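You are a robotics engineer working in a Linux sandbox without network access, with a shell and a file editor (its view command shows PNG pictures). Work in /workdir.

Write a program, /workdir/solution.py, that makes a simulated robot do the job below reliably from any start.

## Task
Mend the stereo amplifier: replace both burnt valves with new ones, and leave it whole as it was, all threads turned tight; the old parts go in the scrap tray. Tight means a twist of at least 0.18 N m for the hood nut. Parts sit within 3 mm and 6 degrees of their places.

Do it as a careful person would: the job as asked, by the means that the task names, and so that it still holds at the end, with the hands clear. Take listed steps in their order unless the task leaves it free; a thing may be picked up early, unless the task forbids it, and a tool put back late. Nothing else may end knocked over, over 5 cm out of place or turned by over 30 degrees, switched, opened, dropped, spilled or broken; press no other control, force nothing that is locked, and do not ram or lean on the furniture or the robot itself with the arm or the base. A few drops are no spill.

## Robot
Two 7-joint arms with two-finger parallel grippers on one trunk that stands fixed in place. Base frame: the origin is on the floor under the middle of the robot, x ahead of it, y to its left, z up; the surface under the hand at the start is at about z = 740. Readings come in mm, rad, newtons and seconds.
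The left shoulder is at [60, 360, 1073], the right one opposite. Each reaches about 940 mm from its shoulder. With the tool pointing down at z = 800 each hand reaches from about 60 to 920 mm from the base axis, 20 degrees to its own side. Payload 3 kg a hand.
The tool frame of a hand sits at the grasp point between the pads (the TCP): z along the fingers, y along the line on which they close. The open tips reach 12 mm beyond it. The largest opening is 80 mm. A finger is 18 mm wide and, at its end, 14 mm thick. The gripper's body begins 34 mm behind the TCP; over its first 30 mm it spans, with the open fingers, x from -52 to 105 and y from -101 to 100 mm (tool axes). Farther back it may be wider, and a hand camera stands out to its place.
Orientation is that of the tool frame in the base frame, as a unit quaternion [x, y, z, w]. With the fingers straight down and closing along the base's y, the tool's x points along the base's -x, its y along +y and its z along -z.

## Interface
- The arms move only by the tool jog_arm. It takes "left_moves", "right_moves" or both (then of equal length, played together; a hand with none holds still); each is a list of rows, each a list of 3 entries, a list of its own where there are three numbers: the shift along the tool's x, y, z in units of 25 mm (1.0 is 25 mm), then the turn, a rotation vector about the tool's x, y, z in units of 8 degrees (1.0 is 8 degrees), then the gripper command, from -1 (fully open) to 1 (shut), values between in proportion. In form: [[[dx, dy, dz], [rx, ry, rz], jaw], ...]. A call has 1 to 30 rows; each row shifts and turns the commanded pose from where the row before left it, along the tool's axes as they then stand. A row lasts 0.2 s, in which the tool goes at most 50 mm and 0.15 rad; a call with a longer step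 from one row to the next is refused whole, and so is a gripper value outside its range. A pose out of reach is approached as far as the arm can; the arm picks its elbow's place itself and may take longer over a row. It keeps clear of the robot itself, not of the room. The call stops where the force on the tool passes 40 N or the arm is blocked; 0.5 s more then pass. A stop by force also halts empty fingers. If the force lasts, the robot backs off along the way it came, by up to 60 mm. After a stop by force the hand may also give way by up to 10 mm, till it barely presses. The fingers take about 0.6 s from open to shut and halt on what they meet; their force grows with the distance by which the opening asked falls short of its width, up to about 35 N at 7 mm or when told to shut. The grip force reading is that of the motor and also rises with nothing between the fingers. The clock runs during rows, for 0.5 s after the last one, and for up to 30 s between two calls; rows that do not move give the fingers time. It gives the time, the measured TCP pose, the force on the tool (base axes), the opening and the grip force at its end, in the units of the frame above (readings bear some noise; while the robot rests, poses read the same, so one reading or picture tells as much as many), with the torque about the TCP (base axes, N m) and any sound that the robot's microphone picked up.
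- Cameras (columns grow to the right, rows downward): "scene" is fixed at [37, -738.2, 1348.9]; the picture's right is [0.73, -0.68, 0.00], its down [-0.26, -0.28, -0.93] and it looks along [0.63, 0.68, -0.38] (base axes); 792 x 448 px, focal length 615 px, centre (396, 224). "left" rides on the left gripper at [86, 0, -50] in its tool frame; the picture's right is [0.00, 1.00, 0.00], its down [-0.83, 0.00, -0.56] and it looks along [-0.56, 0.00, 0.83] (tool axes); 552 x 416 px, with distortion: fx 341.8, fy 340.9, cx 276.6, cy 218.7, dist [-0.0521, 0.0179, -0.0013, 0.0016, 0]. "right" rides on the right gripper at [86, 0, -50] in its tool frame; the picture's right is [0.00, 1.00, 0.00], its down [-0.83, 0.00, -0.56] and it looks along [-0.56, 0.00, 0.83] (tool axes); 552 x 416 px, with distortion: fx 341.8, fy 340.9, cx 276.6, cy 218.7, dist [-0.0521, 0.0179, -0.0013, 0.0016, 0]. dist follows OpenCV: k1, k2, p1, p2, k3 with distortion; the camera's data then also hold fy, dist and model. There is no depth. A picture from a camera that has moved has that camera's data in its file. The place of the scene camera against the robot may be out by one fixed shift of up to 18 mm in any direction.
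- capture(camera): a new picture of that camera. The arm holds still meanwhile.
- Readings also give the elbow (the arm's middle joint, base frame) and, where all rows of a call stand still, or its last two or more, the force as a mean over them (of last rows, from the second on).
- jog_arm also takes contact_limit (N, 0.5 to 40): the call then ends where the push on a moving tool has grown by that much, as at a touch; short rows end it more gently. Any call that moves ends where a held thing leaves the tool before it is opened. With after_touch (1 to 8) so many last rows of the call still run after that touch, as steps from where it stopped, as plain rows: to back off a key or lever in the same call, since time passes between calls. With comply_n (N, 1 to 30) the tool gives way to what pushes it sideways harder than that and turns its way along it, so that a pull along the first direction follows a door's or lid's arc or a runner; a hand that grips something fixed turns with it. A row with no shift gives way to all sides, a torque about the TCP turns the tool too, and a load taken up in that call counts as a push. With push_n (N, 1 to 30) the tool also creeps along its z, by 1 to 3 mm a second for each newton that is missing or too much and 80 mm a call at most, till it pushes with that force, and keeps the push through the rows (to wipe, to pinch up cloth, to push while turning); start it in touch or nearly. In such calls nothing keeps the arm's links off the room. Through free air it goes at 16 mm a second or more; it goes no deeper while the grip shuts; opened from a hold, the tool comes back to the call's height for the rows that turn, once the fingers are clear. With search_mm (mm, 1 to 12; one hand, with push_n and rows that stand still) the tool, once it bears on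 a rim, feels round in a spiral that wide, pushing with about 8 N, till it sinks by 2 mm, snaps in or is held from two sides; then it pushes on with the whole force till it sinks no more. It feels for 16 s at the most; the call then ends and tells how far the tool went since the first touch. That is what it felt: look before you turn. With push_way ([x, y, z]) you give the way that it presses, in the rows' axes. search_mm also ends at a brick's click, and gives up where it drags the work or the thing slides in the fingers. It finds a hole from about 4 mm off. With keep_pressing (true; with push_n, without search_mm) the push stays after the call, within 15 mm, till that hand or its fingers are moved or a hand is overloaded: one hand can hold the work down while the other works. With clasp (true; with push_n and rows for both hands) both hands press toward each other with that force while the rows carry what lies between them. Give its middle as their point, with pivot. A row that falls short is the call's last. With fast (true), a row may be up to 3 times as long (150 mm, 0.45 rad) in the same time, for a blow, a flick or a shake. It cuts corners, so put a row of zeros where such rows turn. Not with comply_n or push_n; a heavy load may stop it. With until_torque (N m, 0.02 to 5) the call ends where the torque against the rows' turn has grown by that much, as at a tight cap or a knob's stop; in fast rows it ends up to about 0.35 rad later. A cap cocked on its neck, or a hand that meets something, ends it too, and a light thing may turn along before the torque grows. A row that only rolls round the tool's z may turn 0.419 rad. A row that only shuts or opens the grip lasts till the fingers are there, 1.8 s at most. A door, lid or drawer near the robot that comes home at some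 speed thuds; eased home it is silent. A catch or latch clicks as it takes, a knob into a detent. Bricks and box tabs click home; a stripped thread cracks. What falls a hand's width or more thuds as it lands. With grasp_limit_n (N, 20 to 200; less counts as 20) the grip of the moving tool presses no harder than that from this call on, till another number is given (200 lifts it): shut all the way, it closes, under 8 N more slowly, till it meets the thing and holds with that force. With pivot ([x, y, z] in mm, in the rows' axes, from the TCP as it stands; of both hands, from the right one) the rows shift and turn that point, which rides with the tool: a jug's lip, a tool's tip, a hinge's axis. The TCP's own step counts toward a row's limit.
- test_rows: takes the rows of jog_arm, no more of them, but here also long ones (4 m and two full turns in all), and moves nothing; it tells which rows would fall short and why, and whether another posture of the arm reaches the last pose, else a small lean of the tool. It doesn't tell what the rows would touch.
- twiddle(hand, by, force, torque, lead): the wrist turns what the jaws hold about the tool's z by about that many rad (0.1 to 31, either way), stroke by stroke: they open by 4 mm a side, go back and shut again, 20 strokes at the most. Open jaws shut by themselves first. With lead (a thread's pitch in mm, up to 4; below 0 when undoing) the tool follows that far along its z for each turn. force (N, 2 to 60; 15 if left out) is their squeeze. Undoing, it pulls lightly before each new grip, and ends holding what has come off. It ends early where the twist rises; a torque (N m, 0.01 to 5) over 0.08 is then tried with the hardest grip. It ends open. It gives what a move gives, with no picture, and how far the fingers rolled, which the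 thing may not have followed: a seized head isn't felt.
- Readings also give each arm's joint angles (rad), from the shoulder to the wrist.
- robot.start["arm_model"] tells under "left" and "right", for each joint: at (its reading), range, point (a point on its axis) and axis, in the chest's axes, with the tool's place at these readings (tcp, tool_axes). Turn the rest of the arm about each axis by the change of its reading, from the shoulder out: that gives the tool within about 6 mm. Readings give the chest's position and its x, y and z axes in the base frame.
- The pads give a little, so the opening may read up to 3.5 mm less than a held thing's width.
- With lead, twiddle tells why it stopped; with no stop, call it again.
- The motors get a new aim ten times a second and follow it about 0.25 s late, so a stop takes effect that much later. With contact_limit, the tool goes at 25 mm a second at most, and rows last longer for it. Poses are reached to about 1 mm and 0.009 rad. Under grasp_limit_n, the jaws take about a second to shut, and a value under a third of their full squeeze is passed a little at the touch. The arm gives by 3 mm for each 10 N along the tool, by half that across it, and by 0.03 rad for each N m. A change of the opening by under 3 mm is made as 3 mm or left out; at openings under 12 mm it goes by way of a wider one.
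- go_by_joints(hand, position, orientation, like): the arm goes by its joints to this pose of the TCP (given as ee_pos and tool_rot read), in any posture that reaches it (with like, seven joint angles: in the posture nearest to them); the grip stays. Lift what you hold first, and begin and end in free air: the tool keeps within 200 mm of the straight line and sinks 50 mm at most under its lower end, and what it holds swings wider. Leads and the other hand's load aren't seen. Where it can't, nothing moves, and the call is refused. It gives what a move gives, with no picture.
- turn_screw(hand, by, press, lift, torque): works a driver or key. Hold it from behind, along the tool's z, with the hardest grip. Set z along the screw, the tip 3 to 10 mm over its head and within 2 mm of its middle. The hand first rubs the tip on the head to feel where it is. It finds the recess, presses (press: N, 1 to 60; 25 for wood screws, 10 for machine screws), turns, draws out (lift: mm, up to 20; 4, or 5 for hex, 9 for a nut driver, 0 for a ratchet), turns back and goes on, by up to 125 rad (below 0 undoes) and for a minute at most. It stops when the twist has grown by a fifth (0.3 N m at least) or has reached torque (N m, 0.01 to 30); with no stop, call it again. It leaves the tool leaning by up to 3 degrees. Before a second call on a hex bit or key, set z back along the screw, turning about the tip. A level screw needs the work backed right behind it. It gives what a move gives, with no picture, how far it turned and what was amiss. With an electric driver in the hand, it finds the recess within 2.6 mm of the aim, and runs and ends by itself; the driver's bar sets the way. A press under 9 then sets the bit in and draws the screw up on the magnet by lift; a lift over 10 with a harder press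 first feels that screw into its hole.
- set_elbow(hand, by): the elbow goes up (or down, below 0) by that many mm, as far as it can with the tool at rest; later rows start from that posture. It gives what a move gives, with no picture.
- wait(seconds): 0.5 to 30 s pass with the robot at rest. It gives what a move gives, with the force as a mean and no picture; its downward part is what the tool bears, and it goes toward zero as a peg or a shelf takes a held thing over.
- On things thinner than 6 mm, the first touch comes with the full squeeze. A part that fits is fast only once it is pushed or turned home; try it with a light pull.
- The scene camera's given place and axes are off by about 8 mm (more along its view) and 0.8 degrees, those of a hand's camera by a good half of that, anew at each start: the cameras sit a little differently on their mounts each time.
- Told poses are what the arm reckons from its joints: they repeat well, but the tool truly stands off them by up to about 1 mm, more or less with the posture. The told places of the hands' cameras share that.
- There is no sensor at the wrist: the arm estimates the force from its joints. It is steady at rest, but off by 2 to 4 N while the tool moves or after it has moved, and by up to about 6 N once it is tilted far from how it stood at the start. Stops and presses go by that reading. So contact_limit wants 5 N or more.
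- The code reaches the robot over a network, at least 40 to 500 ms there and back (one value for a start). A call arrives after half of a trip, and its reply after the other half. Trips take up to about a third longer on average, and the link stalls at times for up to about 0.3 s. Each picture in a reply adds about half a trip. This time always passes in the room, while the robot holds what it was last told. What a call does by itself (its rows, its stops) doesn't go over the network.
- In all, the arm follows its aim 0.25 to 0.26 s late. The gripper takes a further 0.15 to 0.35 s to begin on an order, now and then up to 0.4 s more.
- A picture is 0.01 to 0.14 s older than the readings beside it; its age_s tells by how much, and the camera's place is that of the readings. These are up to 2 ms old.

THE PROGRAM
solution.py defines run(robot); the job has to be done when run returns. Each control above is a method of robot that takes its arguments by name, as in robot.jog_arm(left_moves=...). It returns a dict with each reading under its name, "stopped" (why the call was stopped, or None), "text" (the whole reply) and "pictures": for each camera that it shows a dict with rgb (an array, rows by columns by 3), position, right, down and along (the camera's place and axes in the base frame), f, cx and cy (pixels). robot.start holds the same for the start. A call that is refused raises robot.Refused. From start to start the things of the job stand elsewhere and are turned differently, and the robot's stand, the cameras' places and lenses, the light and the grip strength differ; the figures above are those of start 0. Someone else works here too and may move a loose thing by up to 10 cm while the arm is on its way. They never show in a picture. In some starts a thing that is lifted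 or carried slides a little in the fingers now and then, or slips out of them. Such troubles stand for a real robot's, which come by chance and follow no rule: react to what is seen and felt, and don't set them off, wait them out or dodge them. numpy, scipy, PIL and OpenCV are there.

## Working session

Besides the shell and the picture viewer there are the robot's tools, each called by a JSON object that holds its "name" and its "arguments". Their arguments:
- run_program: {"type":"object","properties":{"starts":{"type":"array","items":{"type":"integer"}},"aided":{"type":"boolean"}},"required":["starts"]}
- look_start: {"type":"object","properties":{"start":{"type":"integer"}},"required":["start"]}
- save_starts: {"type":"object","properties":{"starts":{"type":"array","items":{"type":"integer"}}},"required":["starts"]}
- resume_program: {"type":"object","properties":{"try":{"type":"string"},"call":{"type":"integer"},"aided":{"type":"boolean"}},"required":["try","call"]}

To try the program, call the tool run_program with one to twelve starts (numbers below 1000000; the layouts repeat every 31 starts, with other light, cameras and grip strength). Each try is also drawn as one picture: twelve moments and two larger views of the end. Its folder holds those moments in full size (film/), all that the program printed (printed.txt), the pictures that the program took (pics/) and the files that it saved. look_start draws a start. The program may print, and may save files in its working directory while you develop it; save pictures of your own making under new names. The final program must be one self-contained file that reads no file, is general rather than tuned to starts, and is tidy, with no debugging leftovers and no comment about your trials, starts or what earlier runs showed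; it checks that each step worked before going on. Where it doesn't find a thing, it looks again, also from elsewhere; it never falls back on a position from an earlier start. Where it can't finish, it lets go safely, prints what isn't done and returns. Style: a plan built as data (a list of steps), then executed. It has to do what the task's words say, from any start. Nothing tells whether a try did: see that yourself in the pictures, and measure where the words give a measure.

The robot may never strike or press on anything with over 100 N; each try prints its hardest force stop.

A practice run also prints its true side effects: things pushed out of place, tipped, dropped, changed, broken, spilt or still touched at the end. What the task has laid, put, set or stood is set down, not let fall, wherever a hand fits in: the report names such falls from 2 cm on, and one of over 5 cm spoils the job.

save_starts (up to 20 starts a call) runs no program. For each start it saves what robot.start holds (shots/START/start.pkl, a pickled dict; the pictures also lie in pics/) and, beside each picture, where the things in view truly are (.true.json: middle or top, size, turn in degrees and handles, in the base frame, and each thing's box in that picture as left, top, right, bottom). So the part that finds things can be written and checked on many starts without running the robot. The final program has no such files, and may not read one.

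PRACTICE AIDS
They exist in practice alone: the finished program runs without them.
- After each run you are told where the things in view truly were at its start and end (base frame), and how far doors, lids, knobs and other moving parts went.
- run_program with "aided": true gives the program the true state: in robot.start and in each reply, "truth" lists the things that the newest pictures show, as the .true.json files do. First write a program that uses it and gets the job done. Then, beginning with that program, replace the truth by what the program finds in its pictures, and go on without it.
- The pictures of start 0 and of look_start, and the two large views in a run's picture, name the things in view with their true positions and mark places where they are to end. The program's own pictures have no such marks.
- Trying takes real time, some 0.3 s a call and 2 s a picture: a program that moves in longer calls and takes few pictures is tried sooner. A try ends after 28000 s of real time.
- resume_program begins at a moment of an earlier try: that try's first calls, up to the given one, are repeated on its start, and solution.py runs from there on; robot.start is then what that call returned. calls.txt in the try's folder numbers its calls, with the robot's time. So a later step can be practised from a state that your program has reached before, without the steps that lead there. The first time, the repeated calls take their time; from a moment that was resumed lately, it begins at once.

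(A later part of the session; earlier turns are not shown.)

```bash
cd /workdir; cat parts/50_job.py
```

```text
# ---------------------------------------------------------------- the workshop: what is where, and how to get there

SEATS = {"hood nut": Pose((0, 0, 133)), "hood": Pose((0, 0, 125)),                   # in the amplifier's frame
         "left socket": Pose((0, 42, 86)), "right socket": Pose((0, -42, 86))}
ANY_WAY = np.array([turn(Z, a) @ turn(Y, tilt) for tilt, step in ((0, 360), (30, 45), (60, 20), (91, 12), (112, 20))
                    for a in range(0, 360, step)])
UPRIGHT = np.array([turn(Z, a) for a in range(-90, 90, 6)])
# How a kind is sought: its attitudes, how high its first colour patch rests, the shake (mm, degrees) for hone,
# and the least share of its edges and of its colours that a picture must bear out.
Habit = namedtuple("Habit", "attitudes height jitter edges colours")
HABITS = {NEW: Habit(ANY_WAY, 14, vec(3, 3, 3, 7, 7, 7), 0.5, 0.4),
          BURNT: Habit(ANY_WAY, 14, vec(3, 3, 3, 7, 7, 7), 0.45, 0.1),
          NUT: Habit(ANY_WAY[np.r_[0, 27:57:2]], 10, vec(3, 3, 2, 6, 6, 6), 0.5, 0.15),
          HOOD: Habit(UPRIGHT, 21, vec(4, 4, 1, 1, 1, 3), 0.55, 0.1),
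          TRAY: Habit(UPRIGHT, 25, vec(5, 5, 0, 0, 0, 3), 0.5, 0.5),
          HOLDER: Habit(UPRIGHT, 20, vec(4, 4, 0, 0, 0, 3), 0.5, 0.5),
          AMP: Habit(UPRIGHT, 48, vec(8, 8, 0, 0, 0, 3), 0.55, -0.5)}


class Workshop:
    def __init__(self, robot):
        self.robot, self.hands = robot, [Hand(robot, name) for name in ("left", "right")]
        self.amp, self.bench, self.tray, self.holder = (Thing(kind) for kind in (AMP, BENCH, TRAY, HOLDER))
        self.nut, self.hood = Thing(NUT), Thing(HOOD)
        self.burnt = {socket: Thing(BURNT) for socket in ("left socket", "right socket")}
        self.new = [Thing(NEW), Thing(NEW)]
        self.fitted = {"hood nut": self.nut, "hood": self.hood, **self.burnt}       # what sits in which seat
        self.things = [self.amp, self.bench, self.tray, self.holder, *self.fitted.values(), *self.new]

    def seat(self, name):
        return self.amp.pose @ SEATS[name]

    def other(self, hand):
        return self.hands[hand is self.hands[0]]

    def around(self, *without):
        """The things whose places are known, but for those in a hand."""
        without += tuple(hand.load for hand in self.hands)
        return [t for t in self.things if t.known and t not in without]

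    def obstacles(self, hand, *without):
        room = [Thing(kind, self.bench.pose) for kind in (SIDE_WALL, BACK) if self.bench.known]
        return self.around(*without) + room + [Thing(IDLE_ARM, self.other(hand).berth)]

    # ------------------------------------------------------------ moving through the free air

    def way(self, hand, goal, things):
        """A clear way for the hand to the goal; or None."""
        start = hand.aim
        load = hand.load and Thing(hand.load.kind, hand.hold.tool.inverse())
        ends = clearance([start, goal], things, hand.width, load, 20.0)
        for stops in detours(start, goal, 0.3 * hand.chain.shoulder):
            poses = hand.route(stops, things)
            if poses:
                from_ends = np.linalg.norm(np.array([a.p for a in poses])[:, None] - [start.p, goal.p], axis=2)
                need = np.minimum((ends + 0.15 * from_ends).min(1) - 2, 18)
                if (clearance(poses, things, hand.width, load, 20.0) > need).all() and hand.reaches(poses):
                    return poses
        return None

    def travel(self, hand, goal):
        """Takes the hand to the goal, with the other one out of the way."""
        if goal is not hand.berth:
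            self.park(self.other(hand))
        things = self.obstacles(hand)
        poses = self.way(hand, goal, things)
        if not poses:
            self.change_posture(hand, goal, things)
            poses = self.way(hand, goal, things)
        stopped = hand.follow(poses) if poses else "there is no clear way"
        if stopped:
            raise Trouble(f"the {hand.name} hand did not get to its goal: {stopped}")

    def change_posture(self, hand, goal, things):
        """High above the bench, goes by the joints into the posture that suits the goal."""
        def aloft(pose):
            inward = unit((hand.berth.p - pose.p) * (1, 1, 0) + 1e-6)
            return Pose(pose.p + 60 * inward + (MAT_HEIGHT + 300 - pose.p[2]) * Z, pose.R)
        poses = self.way(hand, aloft(hand.aim), things) or self.way(hand, hand.aim.shifted(80 * Z), things)
        q, reached, _ = hand.chain.solve([aloft(goal)])
        if poses and reached[0] and not hand.follow(poses):
            hand.note(self.robot.go_by_joints(hand=hand.name, position=list(aloft(goal).p), like=list(q[0]),
                                              orientation=list(Rotation.from_matrix(goal.R).as_quat())))
            hand.aim = hand.pose

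    def park(self, hand):
        if not hand.parked:
            self.travel(hand, hand.berth)
            hand.parked = True

    def back_off(self, hand, way):
        stopped = hand.move(hand.aim.shifted(STAND_OFF * way), 10)
        if stopped:
            raise Trouble(f"the {hand.name} hand did not come free: {stopped}")

    # ------------------------------------------------------------ looking

    def views_of(self, hand, point, distance, count):
        """Up to that many pictures of a point, from sides as unlike as the arm allows."""
        pitches, things = (-15, 0, 15, 30), self.obstacles(hand)
        attitudes = [turn(Z, yaw) @ DOWN @ turn(Y, pitch) for pitch in pitches for yaw in range(0, 360, 20)]
        poses = [Pose(point - R @ CAMERA(distance * unit(vec(0, -0.12, 1))), R) for R in attitudes]
        costs = hand.ease(poses, things) + np.repeat((0.7, 0.1, 0, 0.4), 18)
        costs += np.where(clearance(poses, things, hand.width, most=25.0) > 22, 0, np.inf)
        views = []
        while len(views) < count and costs.min() < 12:
            best = np.argmin(costs + vec(*(apart(hand.aim, a)[1] for a in poses)) / 150)
            costs[best] = np.inf
            try:
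                self.travel(hand, poses[best])
            except Trouble:
                costs += 3
                continue
            views.append(hand.look())
            costs += 4 * np.maximum(1 - vec(*(apart(poses[best], a)[1] for a in poses)) / 100, 0)
        return views

    def nearest_hands(self, point):
        return sorted(self.hands, key=lambda hand: np.linalg.norm(hand.chain.shoulder - point))

    def views_over(self, point):
        for hand in self.nearest_hands(point):
            self.calibrate(hand)
            views = self.views_of(hand, point, 320, 2)
            if views:
                return views
        return []

    def settle(self, thing, pose, views, spread, frame=None):
        """Fits the thing to the pictures from that pose on; gives how well they bear it out, and the pose found."""
        parts = list(self.fitted.values()) if thing is self.amp else []
        trial = Thing(thing.kind, pose)
        group = [trial] + [Thing(part.kind, pose @ thing.pose.inverse() @ part.pose) for part in parts]
        others = [t for t in self.things if t.known and t is not thing and t not in parts]
        (edges, count), = fit(views, [(group, frame or Pose(pose.p), np.minimum(spread, 3))], others, 5)
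        floor = self.bench.pose.p[2] + 4 * self.over_tray(trial.pose.p)
        flat = thing.kind.turned and not frame and at_rest(trial, [floor])
        if flat:
            trial.pose = flat
            (edges, count), = fit(views, [(group, Pose(flat.p), vec(2, 2, 0.7, 0, 0, 3))], others, 3)
        found = swung(pose, trial.pose.p, trial.pose.axis) if thing.kind.turned else trial.pose
        return edges * count / (count + 3), found

    def colouring(self, thing, pose, views):
        return rate(thing.kind, pose.p[None], pose.R[None], views, 1.5)[1][0]

    def over_tray(self, point):
        return self.tray.known and (abs(self.tray.pose.inverse()(point)) < TRAY.high)[:2].all()

    def track(self, thing, views, spread, frame=None):
        """Follows a thing that should be within about the spread of where it was; tells whether it is."""
        score, pose = self.settle(thing, thing.pose, views, spread * (0.4 if frame else 1), frame)
        best, axes = score + 0.12, frame.R if frame else np.eye(3)
        if spread.max() > 3:
            for guess in hone(thing.kind, views, thing.pose.p[None], thing.pose.R[None], spread, axes, 2):
                other = self.settle(thing, guess, views, spread, frame)
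                if other[0] > best:
                    best, (score, pose) = other[0], other
        seen = score > HABITS[thing.kind].edges
        if seen:
            self.shift(thing, pose)
        return seen

    def shift(self, thing, pose):
        """Notes a new pose for a thing; the amplifier takes its parts along."""
        for part in self.fitted.values() if thing is self.amp else ():
            part.pose = pose @ thing.pose.inverse() @ part.pose
        thing.pose = pose

    def spot(self, thing, views, middle, radius):
        """Seeks the thing in the pictures, anywhere within the radius; tells whether it was found."""
        habit, others = HABITS[thing.kind], self.around(thing)
        alike = [t for t in others if t.kind is thing.kind]
        grounds = [self.bench] + [t for t in (self.amp, self.tray, self.holder) if t in others and thing.kind.turned]
        spots = tops(area(-radius, radius, -radius, radius, MAT_HEIGHT, 6) + middle * (1, 1, 0), grounds)
        spots = spots + habit.height * Z
        best, thing.known = habit.edges + 0.25 * habit.colours, False
        for guess in search(thing.kind, views, spots[gap(spots, alike, 12.0) > 10], habit.attitudes, habit.jitter, 4):
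            if thing.pose and not thing.kind.turned and apart(guess, thing.pose)[1] > 90:
                guess = guess @ Pose(R=turn(Z, 180))
            score, pose = self.settle(thing, guess, views, habit.jitter + vec(0, 0, 1, 0, 0, 0))
            score += 0.25 * self.colouring(thing, pose, views) - 0.2 * (not borne(Thing(thing.kind, pose), others))
            if score > best and all(t.off(pose)[0] > 20 for t in alike):
                best, found = score, pose
                thing.known = True
        if thing.known:
            self.shift(thing, found)
        return thing.known

    def find(self, thing):
        """Looks for a thing where it was last seen, then all over the bench."""
        last = (thing.pose or self.bench.pose).p
        points = [self.bench.pose((x, y, 0)) for x in (-70, 140) for y in (-350, -175, 0, 175, 350)]
        thing.known = False
        for point in [vec(*last[:2], MAT_HEIGHT + 20)] + sorted(points, key=lambda p: np.linalg.norm(p - last)):
            views = self.views_over(point)
            if views and self.spot(thing, views, point, 170):
                return
        raise Trouble(f"the {thing.kind.name} is nowhere to be seen")

    def calibrate(self, hand):
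        """Learns, from pictures of the amplifier, how the hand's camera sits and how far its arm's readings are out."""
        if hand.calibrated:
            return
        hand.grip(50)
        views, before = self.views_of(hand, self.amp.pose((0, 0, 90)), 240, 3), self.amp.pose
        if not views:
            return
        mount = seat(views)
        for view in views:
            view.mount = view.mount @ mount
        self.shift(self.amp, hone(AMP, views, before.p[None], before.R[None], HABITS[AMP].jitter)[0])
        group = [self.amp, *self.fitted.values()]
        for reach in (8, 4):
            (edges, _), (fingers, _) = fit(views, [(group, self.amp.pose, vec(10, 10, 5, 0, 0, 4))],
                                           self.around(*group), reach, vec(2, 2, 2, 0.6, 0.6, 0.6), 0.5)
        if min(edges, fingers) < 0.65:
            self.shift(self.amp, before)
            raise Trouble(f"the {hand.name} camera does not show the amplifier where it should be")
        if self.other(hand).calibrated:
            hand.bias = before.p - self.amp.pose.p
            hand.aim, hand.pose = hand.aim.shifted(hand.bias), hand.pose.shifted(hand.bias)
            self.shift(self.amp, self.amp.pose.shifted(hand.bias))
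        hand.mount, hand.calibrated = views[0].mount, True
```

```bash
cd /workdir; cat parts/60_steps.py
```

```text
# ---------------------------------------------------------------- handling things

RESTING = vec(5, 5, 1.2, 2, 2, 7)            # how far a resting thing may be from where it was seen: mm, degrees
SEATED = vec(2, 2, 2, 0, 0, 1)
STEADY = vec(2, 2, 0.7, 0, 0, 0.7)
IN_HAND = vec(4, 0.3, 4, 0.7, 8, 0.7)        # in the tool's frame


class Job(Workshop):
    def plan(self, thing, goals, rank, limit=25, hands=None):
        """The cheapest way for either hand to bring the thing to a goal; or None."""
        plans = [plan_move(hand, thing, goals, grasps(thing.kind, rank), self.obstacles(hand, thing), limit)
                 for hand in hands or self.hands]
        return min(filter(None, plans), key=lambda plan: plan.cost + 0.7 * plan.hand.parked, default=None)

    def free_places(self, thing):
        return free_places(thing, self.bench, self.around(thing), thing.kind in (NEW, BURNT))

    def plan_halt(self, thing, goals):
        """A move to a place on the mat from which the thing can be taken on to a goal; failing that, to any."""
        places, plans = self.free_places(thing), []
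        for hand in self.hands:
            if plan_move(hand, thing, [(thing.pose, 0)], grasps(thing.kind, MAKESHIFT), self.obstacles(hand, thing)):
                near = [(a, cost) for a, cost in places if np.linalg.norm((a.p - hand.chain.shoulder)[:2]) < 790]
                halts = sum((plan_halts(h, thing.kind, near, goals, self.obstacles(h, thing)) for h in self.hands), [])
                plans.append(self.plan(thing, halts, MAKESHIFT, hands=[hand]))
        return min(filter(None, plans), key=lambda plan: plan.cost, default=None) or self.plan(thing, places, MAKESHIFT)

    def approach(self, hand, thing, pick):
        """Looks at the thing from close by and sets the fingers round it; False if it has moved too far for that."""
        self.calibrate(hand)
        grasp, things = pick.goal.inverse() @ pick.tool, self.obstacles(hand, thing)
        width, was = pick.grasp.width, thing.pose
        self.travel(hand, pick.tool @ Pose(-STAND_OFF * Z))
        hand.grip(width + 22)
        if not self.track(thing, [hand.look()], SEATED if thing in self.fitted.values() else RESTING):
            thing.known = False
            return False
        tool = thing.pose @ grasp
        room = {play: clearance([tool, tool @ Pose(-15 * Z)], things, width + play).min() for play in (22, 14, 9, 5)}
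        if thing.off(was)[0] > 8 or thing.off(was)[1] > 8 or room[5] < -0.7:
            return False
        hand.opening = width + next((play for play in room if room[play] > min(3, room[5] - 0.5)), 5)
        hand.follow([tool @ Pose(-STAND_OFF * Z)] * 3)
        stopped = hand.move(tool, 6, contact_limit=8)
        if stopped and apart(hand.pose, tool)[0] > 3:
            self.back_off(hand, -hand.aim.axis)
            raise Trouble(f"the fingers met something on their way to the {thing.kind.name}")
        return True

    def lift(self, hand, thing, width):
        """Shuts the fingers on the thing and lifts it."""
        hand.grip(0)
        if not width - 4.5 < hand.width < width + 5:
            hand.grip(width + 10)
            self.back_off(hand, -hand.aim.axis)
            raise Trouble(f"the fingers did not close on the {thing.kind.name}")
        held = hand.pose.inverse() @ thing.pose
        held = swung(held, held.p * (1, 0, 1), unit(held.axis * (1, 0, 1)))
        hand.load, hand.hold = thing, Grasp(held.inverse(), hand.width, 0)
        self.fitted = {seat_: part for seat_, part in self.fitted.items() if part is not thing}
        self.back_off(hand, Z)

    def fetch(self, thing, goals, rank=FIRM):
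        """Gets the thing into a hand, in a grip that suits one of the goals; gives the hand and that stance."""
        for _ in range(8):
            if not thing.known:
                self.find(thing)
            direct = self.plan(thing, goals(), rank, 6 if thing.kind is NEW else 25)
            plan = direct or self.plan_halt(thing, goals())
            if not plan:
                break
            if self.approach(plan.hand, thing, plan.pick):
                self.lift(plan.hand, thing, plan.pick.grasp.width)
                if direct:
                    return plan.hand, plan.place
                self.lay_down(plan.hand, plan.place)
        raise Trouble(f"no grip on the {thing.kind.name} was found")

    def hover(self, hand, place, height, base=None):
        """Holds the load over its goal and looks at both; gives the tool's pose that puts it there."""
        thing, goal = hand.load, place.goal
        self.travel(hand, place.tool.shifted(height * Z))
        view = hand.look()
        if self.track(thing, [view], IN_HAND, hand.pose):
            hand.hold = hand.hold._replace(tool=thing.pose.inverse() @ hand.pose)
        elif base is self.amp:
            raise Trouble(f"the {thing.kind.name} is not clearly seen in the hand")
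        if base:
            was = base.pose
            if not self.track(base, [view], STEADY if base is self.amp else RESTING * (1, 1, 0.5, 0, 0, 0.5)):
                base.known = False
                raise Trouble(f"the {base.kind.name} is not where it was")
            goal = base.pose @ was.inverse() @ goal
        tool = (swung(thing.pose, goal.p, goal.axis) if thing.kind.turned else goal) @ hand.hold.tool
        if apart(tool, place.tool)[1] > 20 or clearance([tool], self.obstacles(hand), hand.width)[0] < -2:
            raise Trouble(f"the {thing.kind.name} has slid too far in the fingers")
        hand.move(tool.shifted(height * Z), 10)
        return tool

    def release(self, hand):
        """Opens the fingers as far as there is room, and draws them back."""
        width, things = hand.width, self.obstacles(hand)
        hand.let_go(width + next((play for play in (16, 10) if clearance([hand.aim], things, width + play)[0] > 2), 6))
        self.back_off(hand, -hand.aim.axis)

    def lay_down(self, hand, place, base=None):
        """Lowers the load till it touches, and lets go."""
        thing = hand.load
        try:
            tool = self.hover(hand, place, 30, base)
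        except Trouble:
            if base or not hand.load or apart(hand.pose, place.tool.shifted(30 * Z))[0] > 5:
                raise
            tool = place.tool
        hand.move(tool.shifted(-5 * Z), 3, contact_limit=5)
        hand.move(hand.pose.shifted(0.5 * Z), 3)
        self.release(hand)
        view = hand.look()
        thing.known = self.track(thing, [view], RESTING) or self.spot(thing, [view], thing.pose.p, 70)

    def recover(self):
        """After a mishap: sets down whatever is still held, and opens the fingers."""
        for hand in self.hands:
            hand.aim = hand.pose
            if hand.load:
                thing = hand.load
                places = self.free_places(thing)
                if thing.kind in (NEW, BURNT):
                    places = [(toppled(a, tilt), cost + (92 - tilt) / 15) for a, cost in places for tilt in (92, 70, 50)]
                hand.move(hand.aim.shifted(30 * Z), 8)
                for place in stances(hand, thing.kind, places, [hand.hold], self.obstacles(hand)):
                    self.lay_down(hand, place)
                    break
            elif hand.width < 20:
                hand.grip(40)

    # ------------------------------------------------------------ the steps of the job

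    def find_amplifier(self):
        pictures = self.robot.start["pictures"]
        views = [View(pictures["scene"])] + [View(pictures[h.name], h.mount, h.width) for h in self.hands]
        poses = search(AMP, views, area(200, 1000, -800, 800, MAT_HEIGHT + 48, 12), UPRIGHT, HABITS[AMP].jitter)
        if not poses:
            raise Trouble("the amplifier is nowhere to be seen")
        self.amp.pose, self.amp.known = poses[0], True
        for name, part in self.fitted.items():
            part.pose, part.known = self.seat(name), True
        self.first_views = views
        self.find_bench(views)
        self.calibrate(self.nearest_hands(self.amp.pose((0, 100, 0)))[0])

    def find_bench(self, views):
        middles = self.amp.pose(area(-100, 130, -260, 260, 0, 10))
        self.bench.pose = hone(BENCH, views, middles, np.tile(self.amp.pose.R, (len(middles), 1, 1)),
                               vec(6, 6, 0, 0, 0, 0.5))[0]
        self.bench.known = True

    def survey(self, side):
        """Looks over one end of the mat for the loose things."""
        point = self.bench.pose((0, 260 * side, 10))
        views = self.views_over(point)
        self.find_bench(self.first_views + views)
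        self.first_views += views
        for thing in (self.tray, self.holder, *self.new):
            if not thing.known:
                self.spot(thing, views, point, 190)

    def check_loose_things(self):
        for thing in (self.tray, *self.new):
            if not thing.known:
                self.find(thing)

    def at_nut(self):
        """Sets the fingers round the nut on its post; gives the hand."""
        for _ in range(3):
            plan = self.plan(self.nut, [(self.nut.pose, 0)], USUAL)
            if plan and self.approach(plan.hand, self.nut, plan.pick):
                return plan.hand
            self.nut.known = True
        raise Trouble("the nut is not seen on its post")

    def unscrew_nut(self):
        for _ in range(6):
            if self.nut not in self.fitted.values():
                break
            hand = self.at_nut()
            if "come off" in hand.twiddle(self.nut, -31):
                self.nut.pose = Pose(hand.pose((0, 0, 7.5)))
                self.lift(hand, self.nut, 26)
                self.recover()
            else:
                self.back_off(hand, Z)
        if self.nut in self.fitted.values():
            raise Trouble("the nut does not come off")

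    def take_off_hood(self):
        if self.hood in self.fitted.values():
            self.lay_down(*self.fetch(self.hood, lambda: self.free_places(self.hood)))

    def in_tray(self, thing):
        middle = self.tray.pose.inverse()(thing.pose.p)
        return thing.known and (abs(middle[:2]) < TRAY.high[:2] - 12).all() and middle[2] < 45

    def scrap(self, socket):
        valve = self.burnt[socket]
        for thing in (self.tray, valve):
            if not thing.known:
                self.find(thing)
        if not self.in_tray(valve):
            self.lay_down(*self.fetch(valve, lambda: tray_places(self.tray, self.around(valve))), self.tray)
            if not valve.known:
                self.find(valve)
        if not self.in_tray(valve):
            raise Trouble("the burnt valve is not in the tray")

    def check_seat(self, hand, thing, name):
        """Looks whether the thing that was just let go sits in its seat."""
        view = hand.look()
        thing.known = self.track(thing, [view], np.full(6, 2.5))
        shift, twist = thing.off(self.seat(name))
        if not thing.known or shift > 2.8 or twist > 5:
            raise Trouble(f"the {thing.kind.name} does not sit in its place")
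        self.fitted[name] = thing

    def plug_in(self, socket):
        spare = [valve for valve in self.new if valve not in self.fitted.values()]
        def goals():
            return [(self.seat(socket), 0)]
        def effort(valve):
            plan = valve.known and (self.plan(valve, goals(), FIRM, 6) or self.plan_halt(valve, goals()))
            return plan.cost if plan else np.inf
        valve = min(spare, key=effort) if len(spare) > 1 else spare[0]
        hand, place = self.fetch(valve, goals)
        for _ in range(3):
            tool = self.hover(hand, place, 28, self.amp)
            hand.move(tool.shifted(15 * Z), 4, contact_limit=6)
            hand.press(22, 4)
            if "snap" in hand.reply.get("heard", "") or valve.off(self.seat(socket))[0] < 3:
                self.release(hand)
                return self.check_seat(hand, valve, socket)
            hand.move(tool.shifted(28 * Z), 6)
            place = place._replace(goal=self.seat(socket), tool=tool)
        raise Trouble("the valve does not go into its socket")

    def lower_on_post(self, thing, name, rest):
        """Brings the thing down over the post till it stands that far above its seat; gives the hand, still shut."""
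        hand, place = self.fetch(thing, lambda: [(self.seat(name).shifted(rest * Z), 0)], USUAL)
        for _ in range(3):
            tool = self.hover(hand, place, 24, self.amp)
            hand.move(tool.shifted(-3 * Z), 3, contact_limit=5)
            if hand.pose.p[2] > tool.p[2] + 3:
                hand.press(8, 3)
            if hand.pose.p[2] < tool.p[2] + 3:
                return hand
            hand.move(tool.shifted(24 * Z), 6)
            place = place._replace(goal=self.seat(name).shifted(rest * Z), tool=tool)
        raise Trouble(f"the {thing.kind.name} does not go over the post")

    def put_on_hood(self):
        hand = self.lower_on_post(self.hood, "hood", 0)
        self.release(hand)
        self.check_seat(hand, self.hood, "hood")

    def screw_on_nut(self):
        hand = None if self.nut in self.fitted.values() else self.lower_on_post(self.nut, "hood nut", 6)
        self.fitted["hood nut"] = self.nut
        for by in (12, 31, 31, 31):
            hand = hand or self.at_nut()
            stopped = hand.twiddle(self.nut, by, torque=0.3)
            self.back_off(hand, Z)
            if "torque asked" in stopped:
                return self.check_seat(hand, self.nut, "hood nut")
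            hand = None
        raise Trouble("the nut does not get tight")

    def withdraw(self):
        for hand in sorted(self.hands, key=lambda hand: hand.parked):
            self.park(hand)


PLAN = [("find the amplifier", Job.find_amplifier),
        ("look over the left end of the mat", Job.survey, 1),
        ("look over the right end of the mat", Job.survey, -1),
        ("find the scrap tray and the new valves", Job.check_loose_things),
        ("unscrew the hood nut and set it aside", Job.unscrew_nut),
        ("take off the hood and set it aside", Job.take_off_hood),
        ("put the right burnt valve in the scrap tray", Job.scrap, "right socket"),
        ("put the left burnt valve in the scrap tray", Job.scrap, "left socket"),
        ("plug a new valve into the right socket", Job.plug_in, "right socket"),
        ("plug a new valve into the left socket", Job.plug_in, "left socket"),
        ("put the hood back on", Job.put_on_hood),
        ("screw the hood nut on tight", Job.screw_on_nut),
        ("take the hands clear", Job.withdraw)]
ATTEMPTS = 5


def attempt(job, what, action, *args):
    """Does a step, tidying up and trying anew after each mishap; tells whether it got done."""
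    for n in range(ATTEMPTS):
        try:
            if n:
                job.recover()
            action(job, *args)
            return True
        except (Trouble, job.robot.Refused) as trouble:
            print(f"While trying to {what}: {trouble}.")
    return False


def run(robot):
    job = Job(robot)
    for n, step in enumerate(PLAN):
        if not attempt(job, *step):
            attempt(job, "let go and take the hands clear", lambda job: (job.recover(), job.withdraw()))
            print("Not done: " + "; ".join(what for what, *_ in PLAN[n:]) + ".")
            return
    print("The amplifier is mended.")
```

```bash
cd /workdir; cat dev/wrap.py dev/h.py dev/u2.py dev/p4.py dev/ed.py dev/cat.py; ls runs
```

```text
# ================================================================ development logging
import builtins, pickle, time, traceback, sys as _sys
_LOG = open('log.txt', 'w')
_S = dict(t=0, n=0, truth=[], call=0, t0=time.time(), cpu=time.process_time())
np.set_printoptions(precision=1, suppress=True, linewidth=200)
def log(*a): builtins.print('%6.1f' % _S['t'], *a, file=_LOG, flush=True)
def print(*a):
    if a != _S.get('said'): builtins.print('[%.0f]' % _S['t'], str(a[0])[:130])
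    _S['said'] = a; log('PRINT', *a)
class Proxy:
    def __init__(s, r): s.r, s.start, s.Refused = r, r.start, r.Refused
    def __getattr__(s, name):
        def call(**k):
            try: r = getattr(s.r, name)(**k)
            except s.Refused as e: log('   REFUSED', name, e); raise
            _S['call'] += 1; _S['t'] = r.get('time_s', _S['t'])
            if r.get('truth'): _S['truth'] = r['truth']
            if name == 'capture': _S['pic'] = r['pictures'][k['camera']]
            o = {a: (len(b) if a.endswith('moves') else b) for a, b in k.items() if a != 'push_way'}
            if name == 'test_rows':
                if 'every row is in reach' not in r['text']: log('   test_rows', r['text'][:300].replace('\n', ' '))
            elif name != 'capture':
                h = k.get('hand') or ('left' if 'left_moves' in k else 'right')
                if r.get('stopped') or r.get('heard') or name != 'jog_arm' or len(o) > 1 or np.linalg.norm(r[h + '_ft_force']) > 8:
                    log('   #%d' % _S['call'], name, o, np.array(r[h + '_ee_pos']), 'F', np.array(r[h + '_ft_force']), 'w', r[h + '_width'], 'q', np.array(r[h + '_joint angles']), '|', r.get('stopped'), '|', r.get('heard', ''), r.get('fingers rolled', ''))
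            return r
        return call
_NAMES = {'amplifier': 'stereo amplifier', 'nut': 'hood nut', 'hood': 'valve hood', 'tray': 'scrap tray', 'holder': 'valve holder', 'bench': 'kit board'}
_MID = {'amplifier': (28, 0, 69), 'hood': (0, 0, -10.5), 'tray': (0, 0, 17.5), 'holder': (0, 0, 10), 'bench': (0, 0, -4)}
def _desc(t):
    if t.pose is None: return t.kind.name + ' none'
    p = t.pose(_MID.get(t.kind.name, (0, 0, 0))); tilt = np.degrees(np.arccos(np.clip(t.pose.axis[2], -1, 1)))
    s = f'{t.kind.name} {p} tilt {tilt:.1f} ' + (f'dir {np.degrees(np.arctan2(t.pose.axis[1], t.pose.axis[0])):.0f}' if t.kind.turned else f'yaw {t.pose.yaw:.1f}')
    c = [a for a in _S['truth'] if a['name'] == _NAMES.get(t.kind.name, t.kind.name) and 'centre' in a]
    if c:
        a = min(c, key=lambda a: np.linalg.norm(p - a['centre'])); s += f" ERR {p - a['centre']} (true tilt {a.get('tilt')} yaw {a.get('yaw')})"
    return s
def _draw(v, things, name):
    im = np.clip(np.exp(v.image) - 20, 0, 255)[..., ::-1].astype(np.uint8); S = 2
    im = cv2.resize(im, None, fx=S, fy=S, interpolation=cv2.INTER_CUBIC)
    for P, _ in [outline(t, v, things) for t in things] + ([outline(Thing(v.fingers, v.tool), v, None)] if v.fingers else []):
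        for p in v.project(P)[0]: cv2.circle(im, tuple(np.round(((p + .5) * S - .5) * 8).astype(int)), 8, (255, 255, 0), -1, cv2.LINE_AA, 3)
    cv2.imwrite(name, im, [cv2.IMWRITE_JPEG_QUALITY, 88])
def _state(job): return [(t.kind.name, t.known, None if t.pose is None else (t.pose.p, t.pose.R)) for t in job.things]
_look = Hand.look
def look(self):
    v = _look(self); _S['n'] += 1; v.n = _S['n']; job = _S['job']
    pic = dict(_S['pic']); pic['rgb'] = cv2.imencode('.png', pic['rgb'])[1]
    pickle.dump(dict(pic=pic, mount=(self.mount.p, self.mount.R), width=self.width, bias=self.bias, truth=_S['truth'], state=_state(job), hand=self.name,
                     load=self.load and job.things.index(self.load), fitted={k: job.things.index(t) for k, t in job.fitted.items()}), open('v%03d.pkl' % v.n, 'wb'))
    log('  look', v.n, self.name, '#%d' % _S['call'], self.pose.p, 'axis', np.round(self.pose.axis * 100).astype(int), 'w', self.width, 'q', self.joints)
    return v
Hand.look = look
_fit, _rate = fit, rate
def fit(*a, **k):
    r = _fit(*a, **k); _S['fit'] = ' '.join('%.2f/%d' % x for x in r)
    if _sys._getframe(1).f_code.co_name == 'calibrate': log('    fit', _S['fit'])
    return r
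def _wrap(cls, name, before=None, after=None):
    f = getattr(cls, name)
    def g(self, *a, **k):
        x = before(self, *a, **k) if before else None
        r = f(self, *a, **k)
        if after: after(self, r, x, *a, **k)
        return r
    setattr(cls, name, g)
def _settled(job, r, was, thing, views, *a, **k):
    c = _rate(thing.kind, thing.pose.p[None], thing.pose.R[None], views, 1.5)
    log('    settle', 'OK ' if r else 'BAD', _S['fit'], 'e %.2f c %.2f' % (c[0][0], c[1][0]), _desc(thing))
def _shown(job, r, was, thing, views, *a, **k):
    log('   %s' % ('seen' if r else 'NOT SEEN'), _desc(thing), 'moved %.1f mm %.1f deg' % thing.off(was) if was and thing.pose else '')
    for v in views:
        if hasattr(v, 'n'): _draw(v, [t for t in job.things if t.known or t is thing and t.pose], 'a%03d.jpg' % v.n)
_wrap(Workshop, 'settle', None, _settled)
for _n in ('track', 'spot'): _wrap(Workshop, _n, lambda j, t, *a, **k: t.pose, _shown)
def _cal(job, r, was, hand):
    if not was: log('  calibrated', hand.name, hand.calibrated, hand.mount.p, np.degrees(Rotation.from_matrix(hand.mount.R).as_rotvec()), 'bias', hand.bias, _desc(job.amp))
_wrap(Workshop, 'calibrate', lambda j, h: h.calibrated, _cal)
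_wrap(Workshop, 'change_posture', lambda j, h, g, t: log('  POSTURE', h.name, h.aim.p, g.p, h.joints))
_wrap(Job, 'find_bench', None, lambda j, *a: log('  ', _desc(j.bench), '|', _desc(j.amp)))
def _lean(g): return np.degrees(np.arctan2(g.tool.axis[0], -g.tool.axis[2]))
_wrap(Job, 'approach', lambda j, h, t, pick: log(' approach', h.name, _desc(t), 'lean %.0f cost %.1f' % (_lean(pick.grasp), pick.cost), pick.grasp.tool.p), lambda j, r, *a: log('  approach ->', r))
_wrap(Job, 'lift', None, lambda j, r, x, h, t, w: log('  lifted, width', h.width))
_wrap(Job, 'hover', lambda j, h, place, *a, **k: log(' hover', h.name, place.goal.p, 'cost %.1f' % place.cost), lambda j, r, x, h, place, *a, **k: log('  hover ->', r.p - place.tool.p, '%.1f deg' % apart(r, place.tool)[1]))
_wrap(Job, 'release', lambda j, h: log('  release', _desc(h.load) if h.load else None, 'w', h.width))
_wrap(Job, 'check_seat', None, lambda j, r, x, h, t, n: log('  seated', n, '%.1f mm %.1f deg' % t.off(j.seat(n))))
_wrap(Job, 'recover', lambda j: log(' recover'))
_wrap(Job, '__init__', None, lambda j, *a: _S.update(job=j))
_way = Workshop.way
def way(self, hand, goal, things):
    r = _way(self, hand, goal, things)
    if r is None:
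        start = hand.aim; q, ok, _ = hand.chain.solve([start, goal])
        load = hand.load and Thing(hand.load.kind, hand.hold.tool.inverse())
        log('  NO WAY', hand.name, start.p, start.axis, goal.p, goal.axis, 'joints', hand.joints, 'model', q[0], q[1], ok, hand.ease([start, goal], things),
            {t.kind.name: clearance([start, goal], [t], hand.width, load, 20.0) for t in things if clearance([start, goal], [t], hand.width, load, 20.0).min() < 15})
    return r
Workshop.way = way
def _P(a): return None if a is None else (a.p.tolist(), a.R.tolist())
def _U(a): return None if a is None else Pose(*a)
def _save(job, step):
    ix = job.things.index
    pickle.dump(dict(step=step, n=_S['n'], call=_S['call'], things=[(t.known, _P(t.pose)) for t in job.things], fitted={k: ix(t) for k, t in job.fitted.items()},
                     start={k: _S['start'][k] for k in ('arm_model', 'chest position', 'chest axes')},
                     hands=[dict(mount=_P(h.mount), bias=h.bias.tolist(), aim=_P(h.aim), opening=float(h.opening), parked=h.parked, calibrated=h.calibrated,
                                 load=h.load and ix(h.load), hold=h.hold and (_P(h.hold.tool), h.hold.width)) for h in job.hands]), open('state%03d.pkl' % _S['call'], 'wb'))
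_attempt, _run = attempt, run
def attempt(job, what, *a):
    names = [s[0] for s in PLAN]
    if what in names:
        if _RESUME and names.index(what) < _RESUME['step']: return True
        if names.index(what) > 3: _save(job, names.index(what))
    log('STEP', what, '#%d' % _S['call']); return _attempt(job, what, *a)
def _restore(job, *a):
    R = _RESUME
    for t, (known, pose) in zip(job.things, R['things']): t.known, t.pose = known, _U(pose)
    job.fitted = {k: job.things[i] for k, i in R['fitted'].items()}
    for h, d in zip(job.hands, R['hands']):
        h.mount, h.bias, h.aim, h.opening, h.parked, h.calibrated = _U(d['mount']), np.array(d['bias']), _U(d['aim']), d['opening'], d['parked'], d['calibrated']
        h.load = d['load'] and job.things[d['load']]; h.hold = d['hold'] and Grasp(_U(d['hold'][0]), d['hold'][1], 0)
        h.note(_S['start'])
    _S.update(n=R['n'], call=R['call'])
def run(robot):
    px = Proxy(robot); px.start = _S['start'] = dict(robot.start)
    _S['truth'] = robot.start.get('truth') or []
    if _RESUME:
        px.start.update(_RESUME['start'])
        blank = dict(position=(0, 0, 0), right=X, down=Y, along=Z, f=300, cx=20, cy=20, rgb=np.zeros((40, 40, 3)))
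        px.start['pictures'] = dict(left=blank, right=blank, scene=blank)
        _wrap(Job, '__init__', None, _restore)
    else: pickle.dump(px.start, open('start.pkl', 'wb'))
    try: _run(px)
    except Exception: log(traceback.format_exc()); builtins.print(traceback.format_exc()[-600:])
    builtins.print('robot %.0f s, real %.0f s, cpu %.0f s, %d calls, %d looks' % (_S['t'], time.time() - _S['t0'], time.process_time() - _S['cpu'], _S['call'], _S['n']))
_RESUME = None
exec(open('/workdir/dev/lib.py').read())
NAMES = {'amplifier': 'stereo amplifier', 'nut': 'hood nut', 'hood': 'valve hood', 'tray': 'scrap tray', 'holder': 'valve holder', 'bench': 'kit board'}
MID = {'amplifier': (28, 0, 69), 'hood': (0, 0, -10.5), 'tray': (0, 0, 17.5), 'holder': (0, 0, 10), 'bench': (0, 0, -4)}
class H0:
    load=None
def ortho(R): return Rotation.from_matrix(R).as_matrix()
def load(f):
    """a job as it stood at this look, and the view"""
    d=pickle.load(open(f,'rb')); pic=dict(d['pic']); pic['rgb']=cv2.imdecode(pic['rgb'],1)
    v=View(pic,Pose(*d['mount']),d['width'],d['bias']); v.truth=d['truth']; v.name=f[-22:-4]
    J=Job.__new__(Job); global Hand
    keep=Hand; Hand=lambda *a:H0(); Job.__init__(J,None); Hand=keep
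    for t,(n,k,p) in zip(J.things,d['state']):
        t.pose=p and Pose(p[0],ortho(p[1])); t.known=k
    J.fitted={k:J.things[i] for k,i in d['fitted'].items()}
    J.hand=J.hands[d['hand']=='right']; J.hand.load=d['load'] and J.things[d['load']]; J.hand.pose=v.tool
    return J,v
def trues(v,kind): return [a for a in v.truth if a['name']==NAMES.get(kind.name,kind.name) and 'centre' in a]
def tilt(t): return angle_between(t.pose.axis,Z)
def err(t,v):
    c=trues(v,t.kind)
    if not c or t.pose is None: return vec(99,99,99),99
    p=t.pose(MID.get(t.kind.name,(0,0,0))); a=min(c,key=lambda a:np.linalg.norm(p-a['centre']))
    return p-a['centre'],tilt(t)-a['tilt']
def label(kind,a,views,others):
    c=vec(*a['centre']); R=np.array([turn(Z,d)@turn(Y,a['tilt']) for d in range(0,360,3)])
    e,col=rate(kind,np.tile(c,(len(R),1)),R,views,2); t=Thing(kind,Pose(c,R[(e+.3*col).argmax()]))
    s=fit(views,[([t],Pose(c),vec(1,1,.7,.7,.7,2))],others,4)[0]; return t,s
def files(pat): return sorted(glob.glob(f'/workdir/runs/{pat}/v[0-9]*.pkl'))
# in-hand and approach tracking with true and with disturbed priors
exec(open('/workdir/dev/h.py').read())
rng=np.random.default_rng(1)
_s=Workshop.settle; L=[]
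def st(self,*a,**k):
    r=_s(self,*a,**k); L.append(r[0]); return r
Workshop.settle=st
for f in files(sys.argv[1]):
    J,v=load(f); t=J.hand.load; fr=t and v.tool
    if not t: continue
    e0=err(t,v); p0=t.pose; out=[]
    for d in(np.zeros(6),(0,0,4,0,0,0),(3,0,-3,0,10,0),(-4,0,0,0,-15,0)):
        t.pose=v.tool.nudged(np.array(d,float))@v.tool.inverse()@p0; L.clear()
        ok=J.track(t,[v],IN_HAND,fr); e=err(t,v)
        out.append('%s %.1f %4.1f [%s]'%('ok ' if ok else 'BAD',np.linalg.norm(e[0]-e0[0]),e[1],' '.join('%.2f'%x for x in L)))
    print(v.name[-12:],t.kind.name[:5],'prior %.1f %4.1f'%(np.linalg.norm(e0[0]),e0[1]),*out,sep=' | ',flush=True)
__name__='x'
exec(open('/workdir/dev/p3.py').read())
class Refused(Exception): pass
Fake.Refused=Refused
def follow(self,poses,**o):
    self.parked=False; self.aim=self.pose=poses[-1]; self.joints=self.chain.solve(poses[-1:])[0][0]; STAT['rows']+=len(poses)
    if 'contact_limit' in o and self.load and poses[-1].p[2]<poses[0].p[2] and self.load.kind is not NEW: pass
    self.width=self.opening if self.opening else {NUT:26,HOOD:44}.get(STAT['thing'].kind,28)
    if self.load: self.load.pose=self.pose@self.hold.tool.inverse()
    return ''
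Hand.follow=follow; Hand.reaches=lambda s,p:True; Hand.look=lambda s:None
def tw(self,nut,by,**o):
    self.reply={'fingers rolled':0}; self.load=None
    return 'come off' if by<0 else 'torque asked'
Hand.twiddle=tw
def press(self,f,s): self.reply={'heard':'snap'}; self.follow([self.aim.shifted(-15*Z)])
Hand.press=press
def track(self,thing,views,spread,frame=None):
    if frame is None and thing.kind in(NEW,BURNT) and thing.pose.p[2]<790 and spread is RESTING and STAT.get('laid') is thing:
        thing.pose=swung(thing.pose,vec(*thing.pose.p[:2],768 if thing.kind is BURNT else 763.5),unit(thing.pose.axis*(1,1,0))); STAT['laid']=None
    elif frame is None and STAT.get('laid') is thing: thing.pose=thing.pose.shifted(4.5*Z); STAT['laid']=None
    return True
Job.track=track
def cal(self,h):
    if not h.calibrated:
        h.calibrated=True; n=len(self.views_of(h,self.amp.pose((0,0,90)),240,3))
        if n<3: OUT.append(f'cal {h.name} {n}')
Job.calibrate=cal
def cs(self,h,t,n): t.pose=self.seat(n); self.fitted[n]=t
Job.check_seat=cs
def cp(self,h,goal,things): OUT.append(f'POSTURE {h.name} {h.aim.p.round()} {goal.p.round()}'); h.aim=h.pose=Pose(vec(*goal.p[:2],1048),goal.R)
Job.change_posture=cp
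_ap=Job.approach
def ap(self,h,t,pick):
    STAT['thing']=t; g=pick.grasp.tool; lean=np.degrees(np.arctan2(g.axis[0],-g.axis[2]))
    r=_ap(self,h,t,pick); OUT.append(f'{t.kind.name[:3]}:{h.name[0]}{lean:.0f}/{pick.cost:.1f}'+('' if r else '!')); return r
Job.approach=ap
_ld=Job.lay_down
def ld(self,h,place,base=None):
    STAT['laid']=h.load; OUT.append(f'>{self.amp.pose.inverse()(place.goal.p)[:2].round().astype(int).tolist()}{place.cost:.1f}'); _ld(self,h,place,base)
Job.lay_down=ld
for s in eval(sys.argv[1]):
    J=mkjob(s); OUT=[]; STAT={'rows':0}; t=time.time()
    for side in(1,-1):
        n=len(J.views_over(J.bench.pose((0,260*side,10))))
        if n<2: OUT.append(f'survey {side} {n}')
    for step in PLAN[4:]:
        try: step[1](J,*step[2:])
        except Trouble as e: OUT.append(f'TROUBLE {step[0]}: {e}'); break
    print(s,STAT['rows'],'%.0fs'%(time.time()-t),*OUT,flush=True)
def sub(p,a,b):
    p='/workdir/'+p; s=open(p).read(); assert s.count(a)==1,(p,a,s.count(a)); open(p,'w').write(s.replace(a,b))
def between(p,a,b,new):
    p='/workdir/'+p; s=open(p).read(); assert s.count(a)==1,(p,a,s.count(a)); i=s.index(a); j=s.index(b,i+1) if b else len(s); open(p,'w').write(s[:i]+new+s[j:])
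import cv2,sys,numpy as np
fs=sys.argv[2:]; cols=int(sys.argv[1])
ims=[cv2.imread(f) for f in fs]; ims=[cv2.resize(i,(828,624),interpolation=cv2.INTER_AREA) if len(fs)>2 else i for i in ims]
for i,f in zip(ims,fs): cv2.putText(i,f[-18:],(5,20),0,0.6,(255,255,255),2)
while len(ims)%cols: ims.append(ims[0]*0)
cv2.imwrite('/workdir/v/a.png',np.vstack([np.hstack(ims[i:i+cols]) for i in range(0,len(ims),cols)]))
003_start3
004_start3
005_start3
006_start3
007_start1
008_start3
009_start3
010_start3
011_start3
012_start3
013_start3
014_start31
014_start32
014_start39
014_start49
015_start39
015_start45
015_start58
015_start60
016_start23
016_start5
017_start23
017_start5
018_start23
018_start5
```

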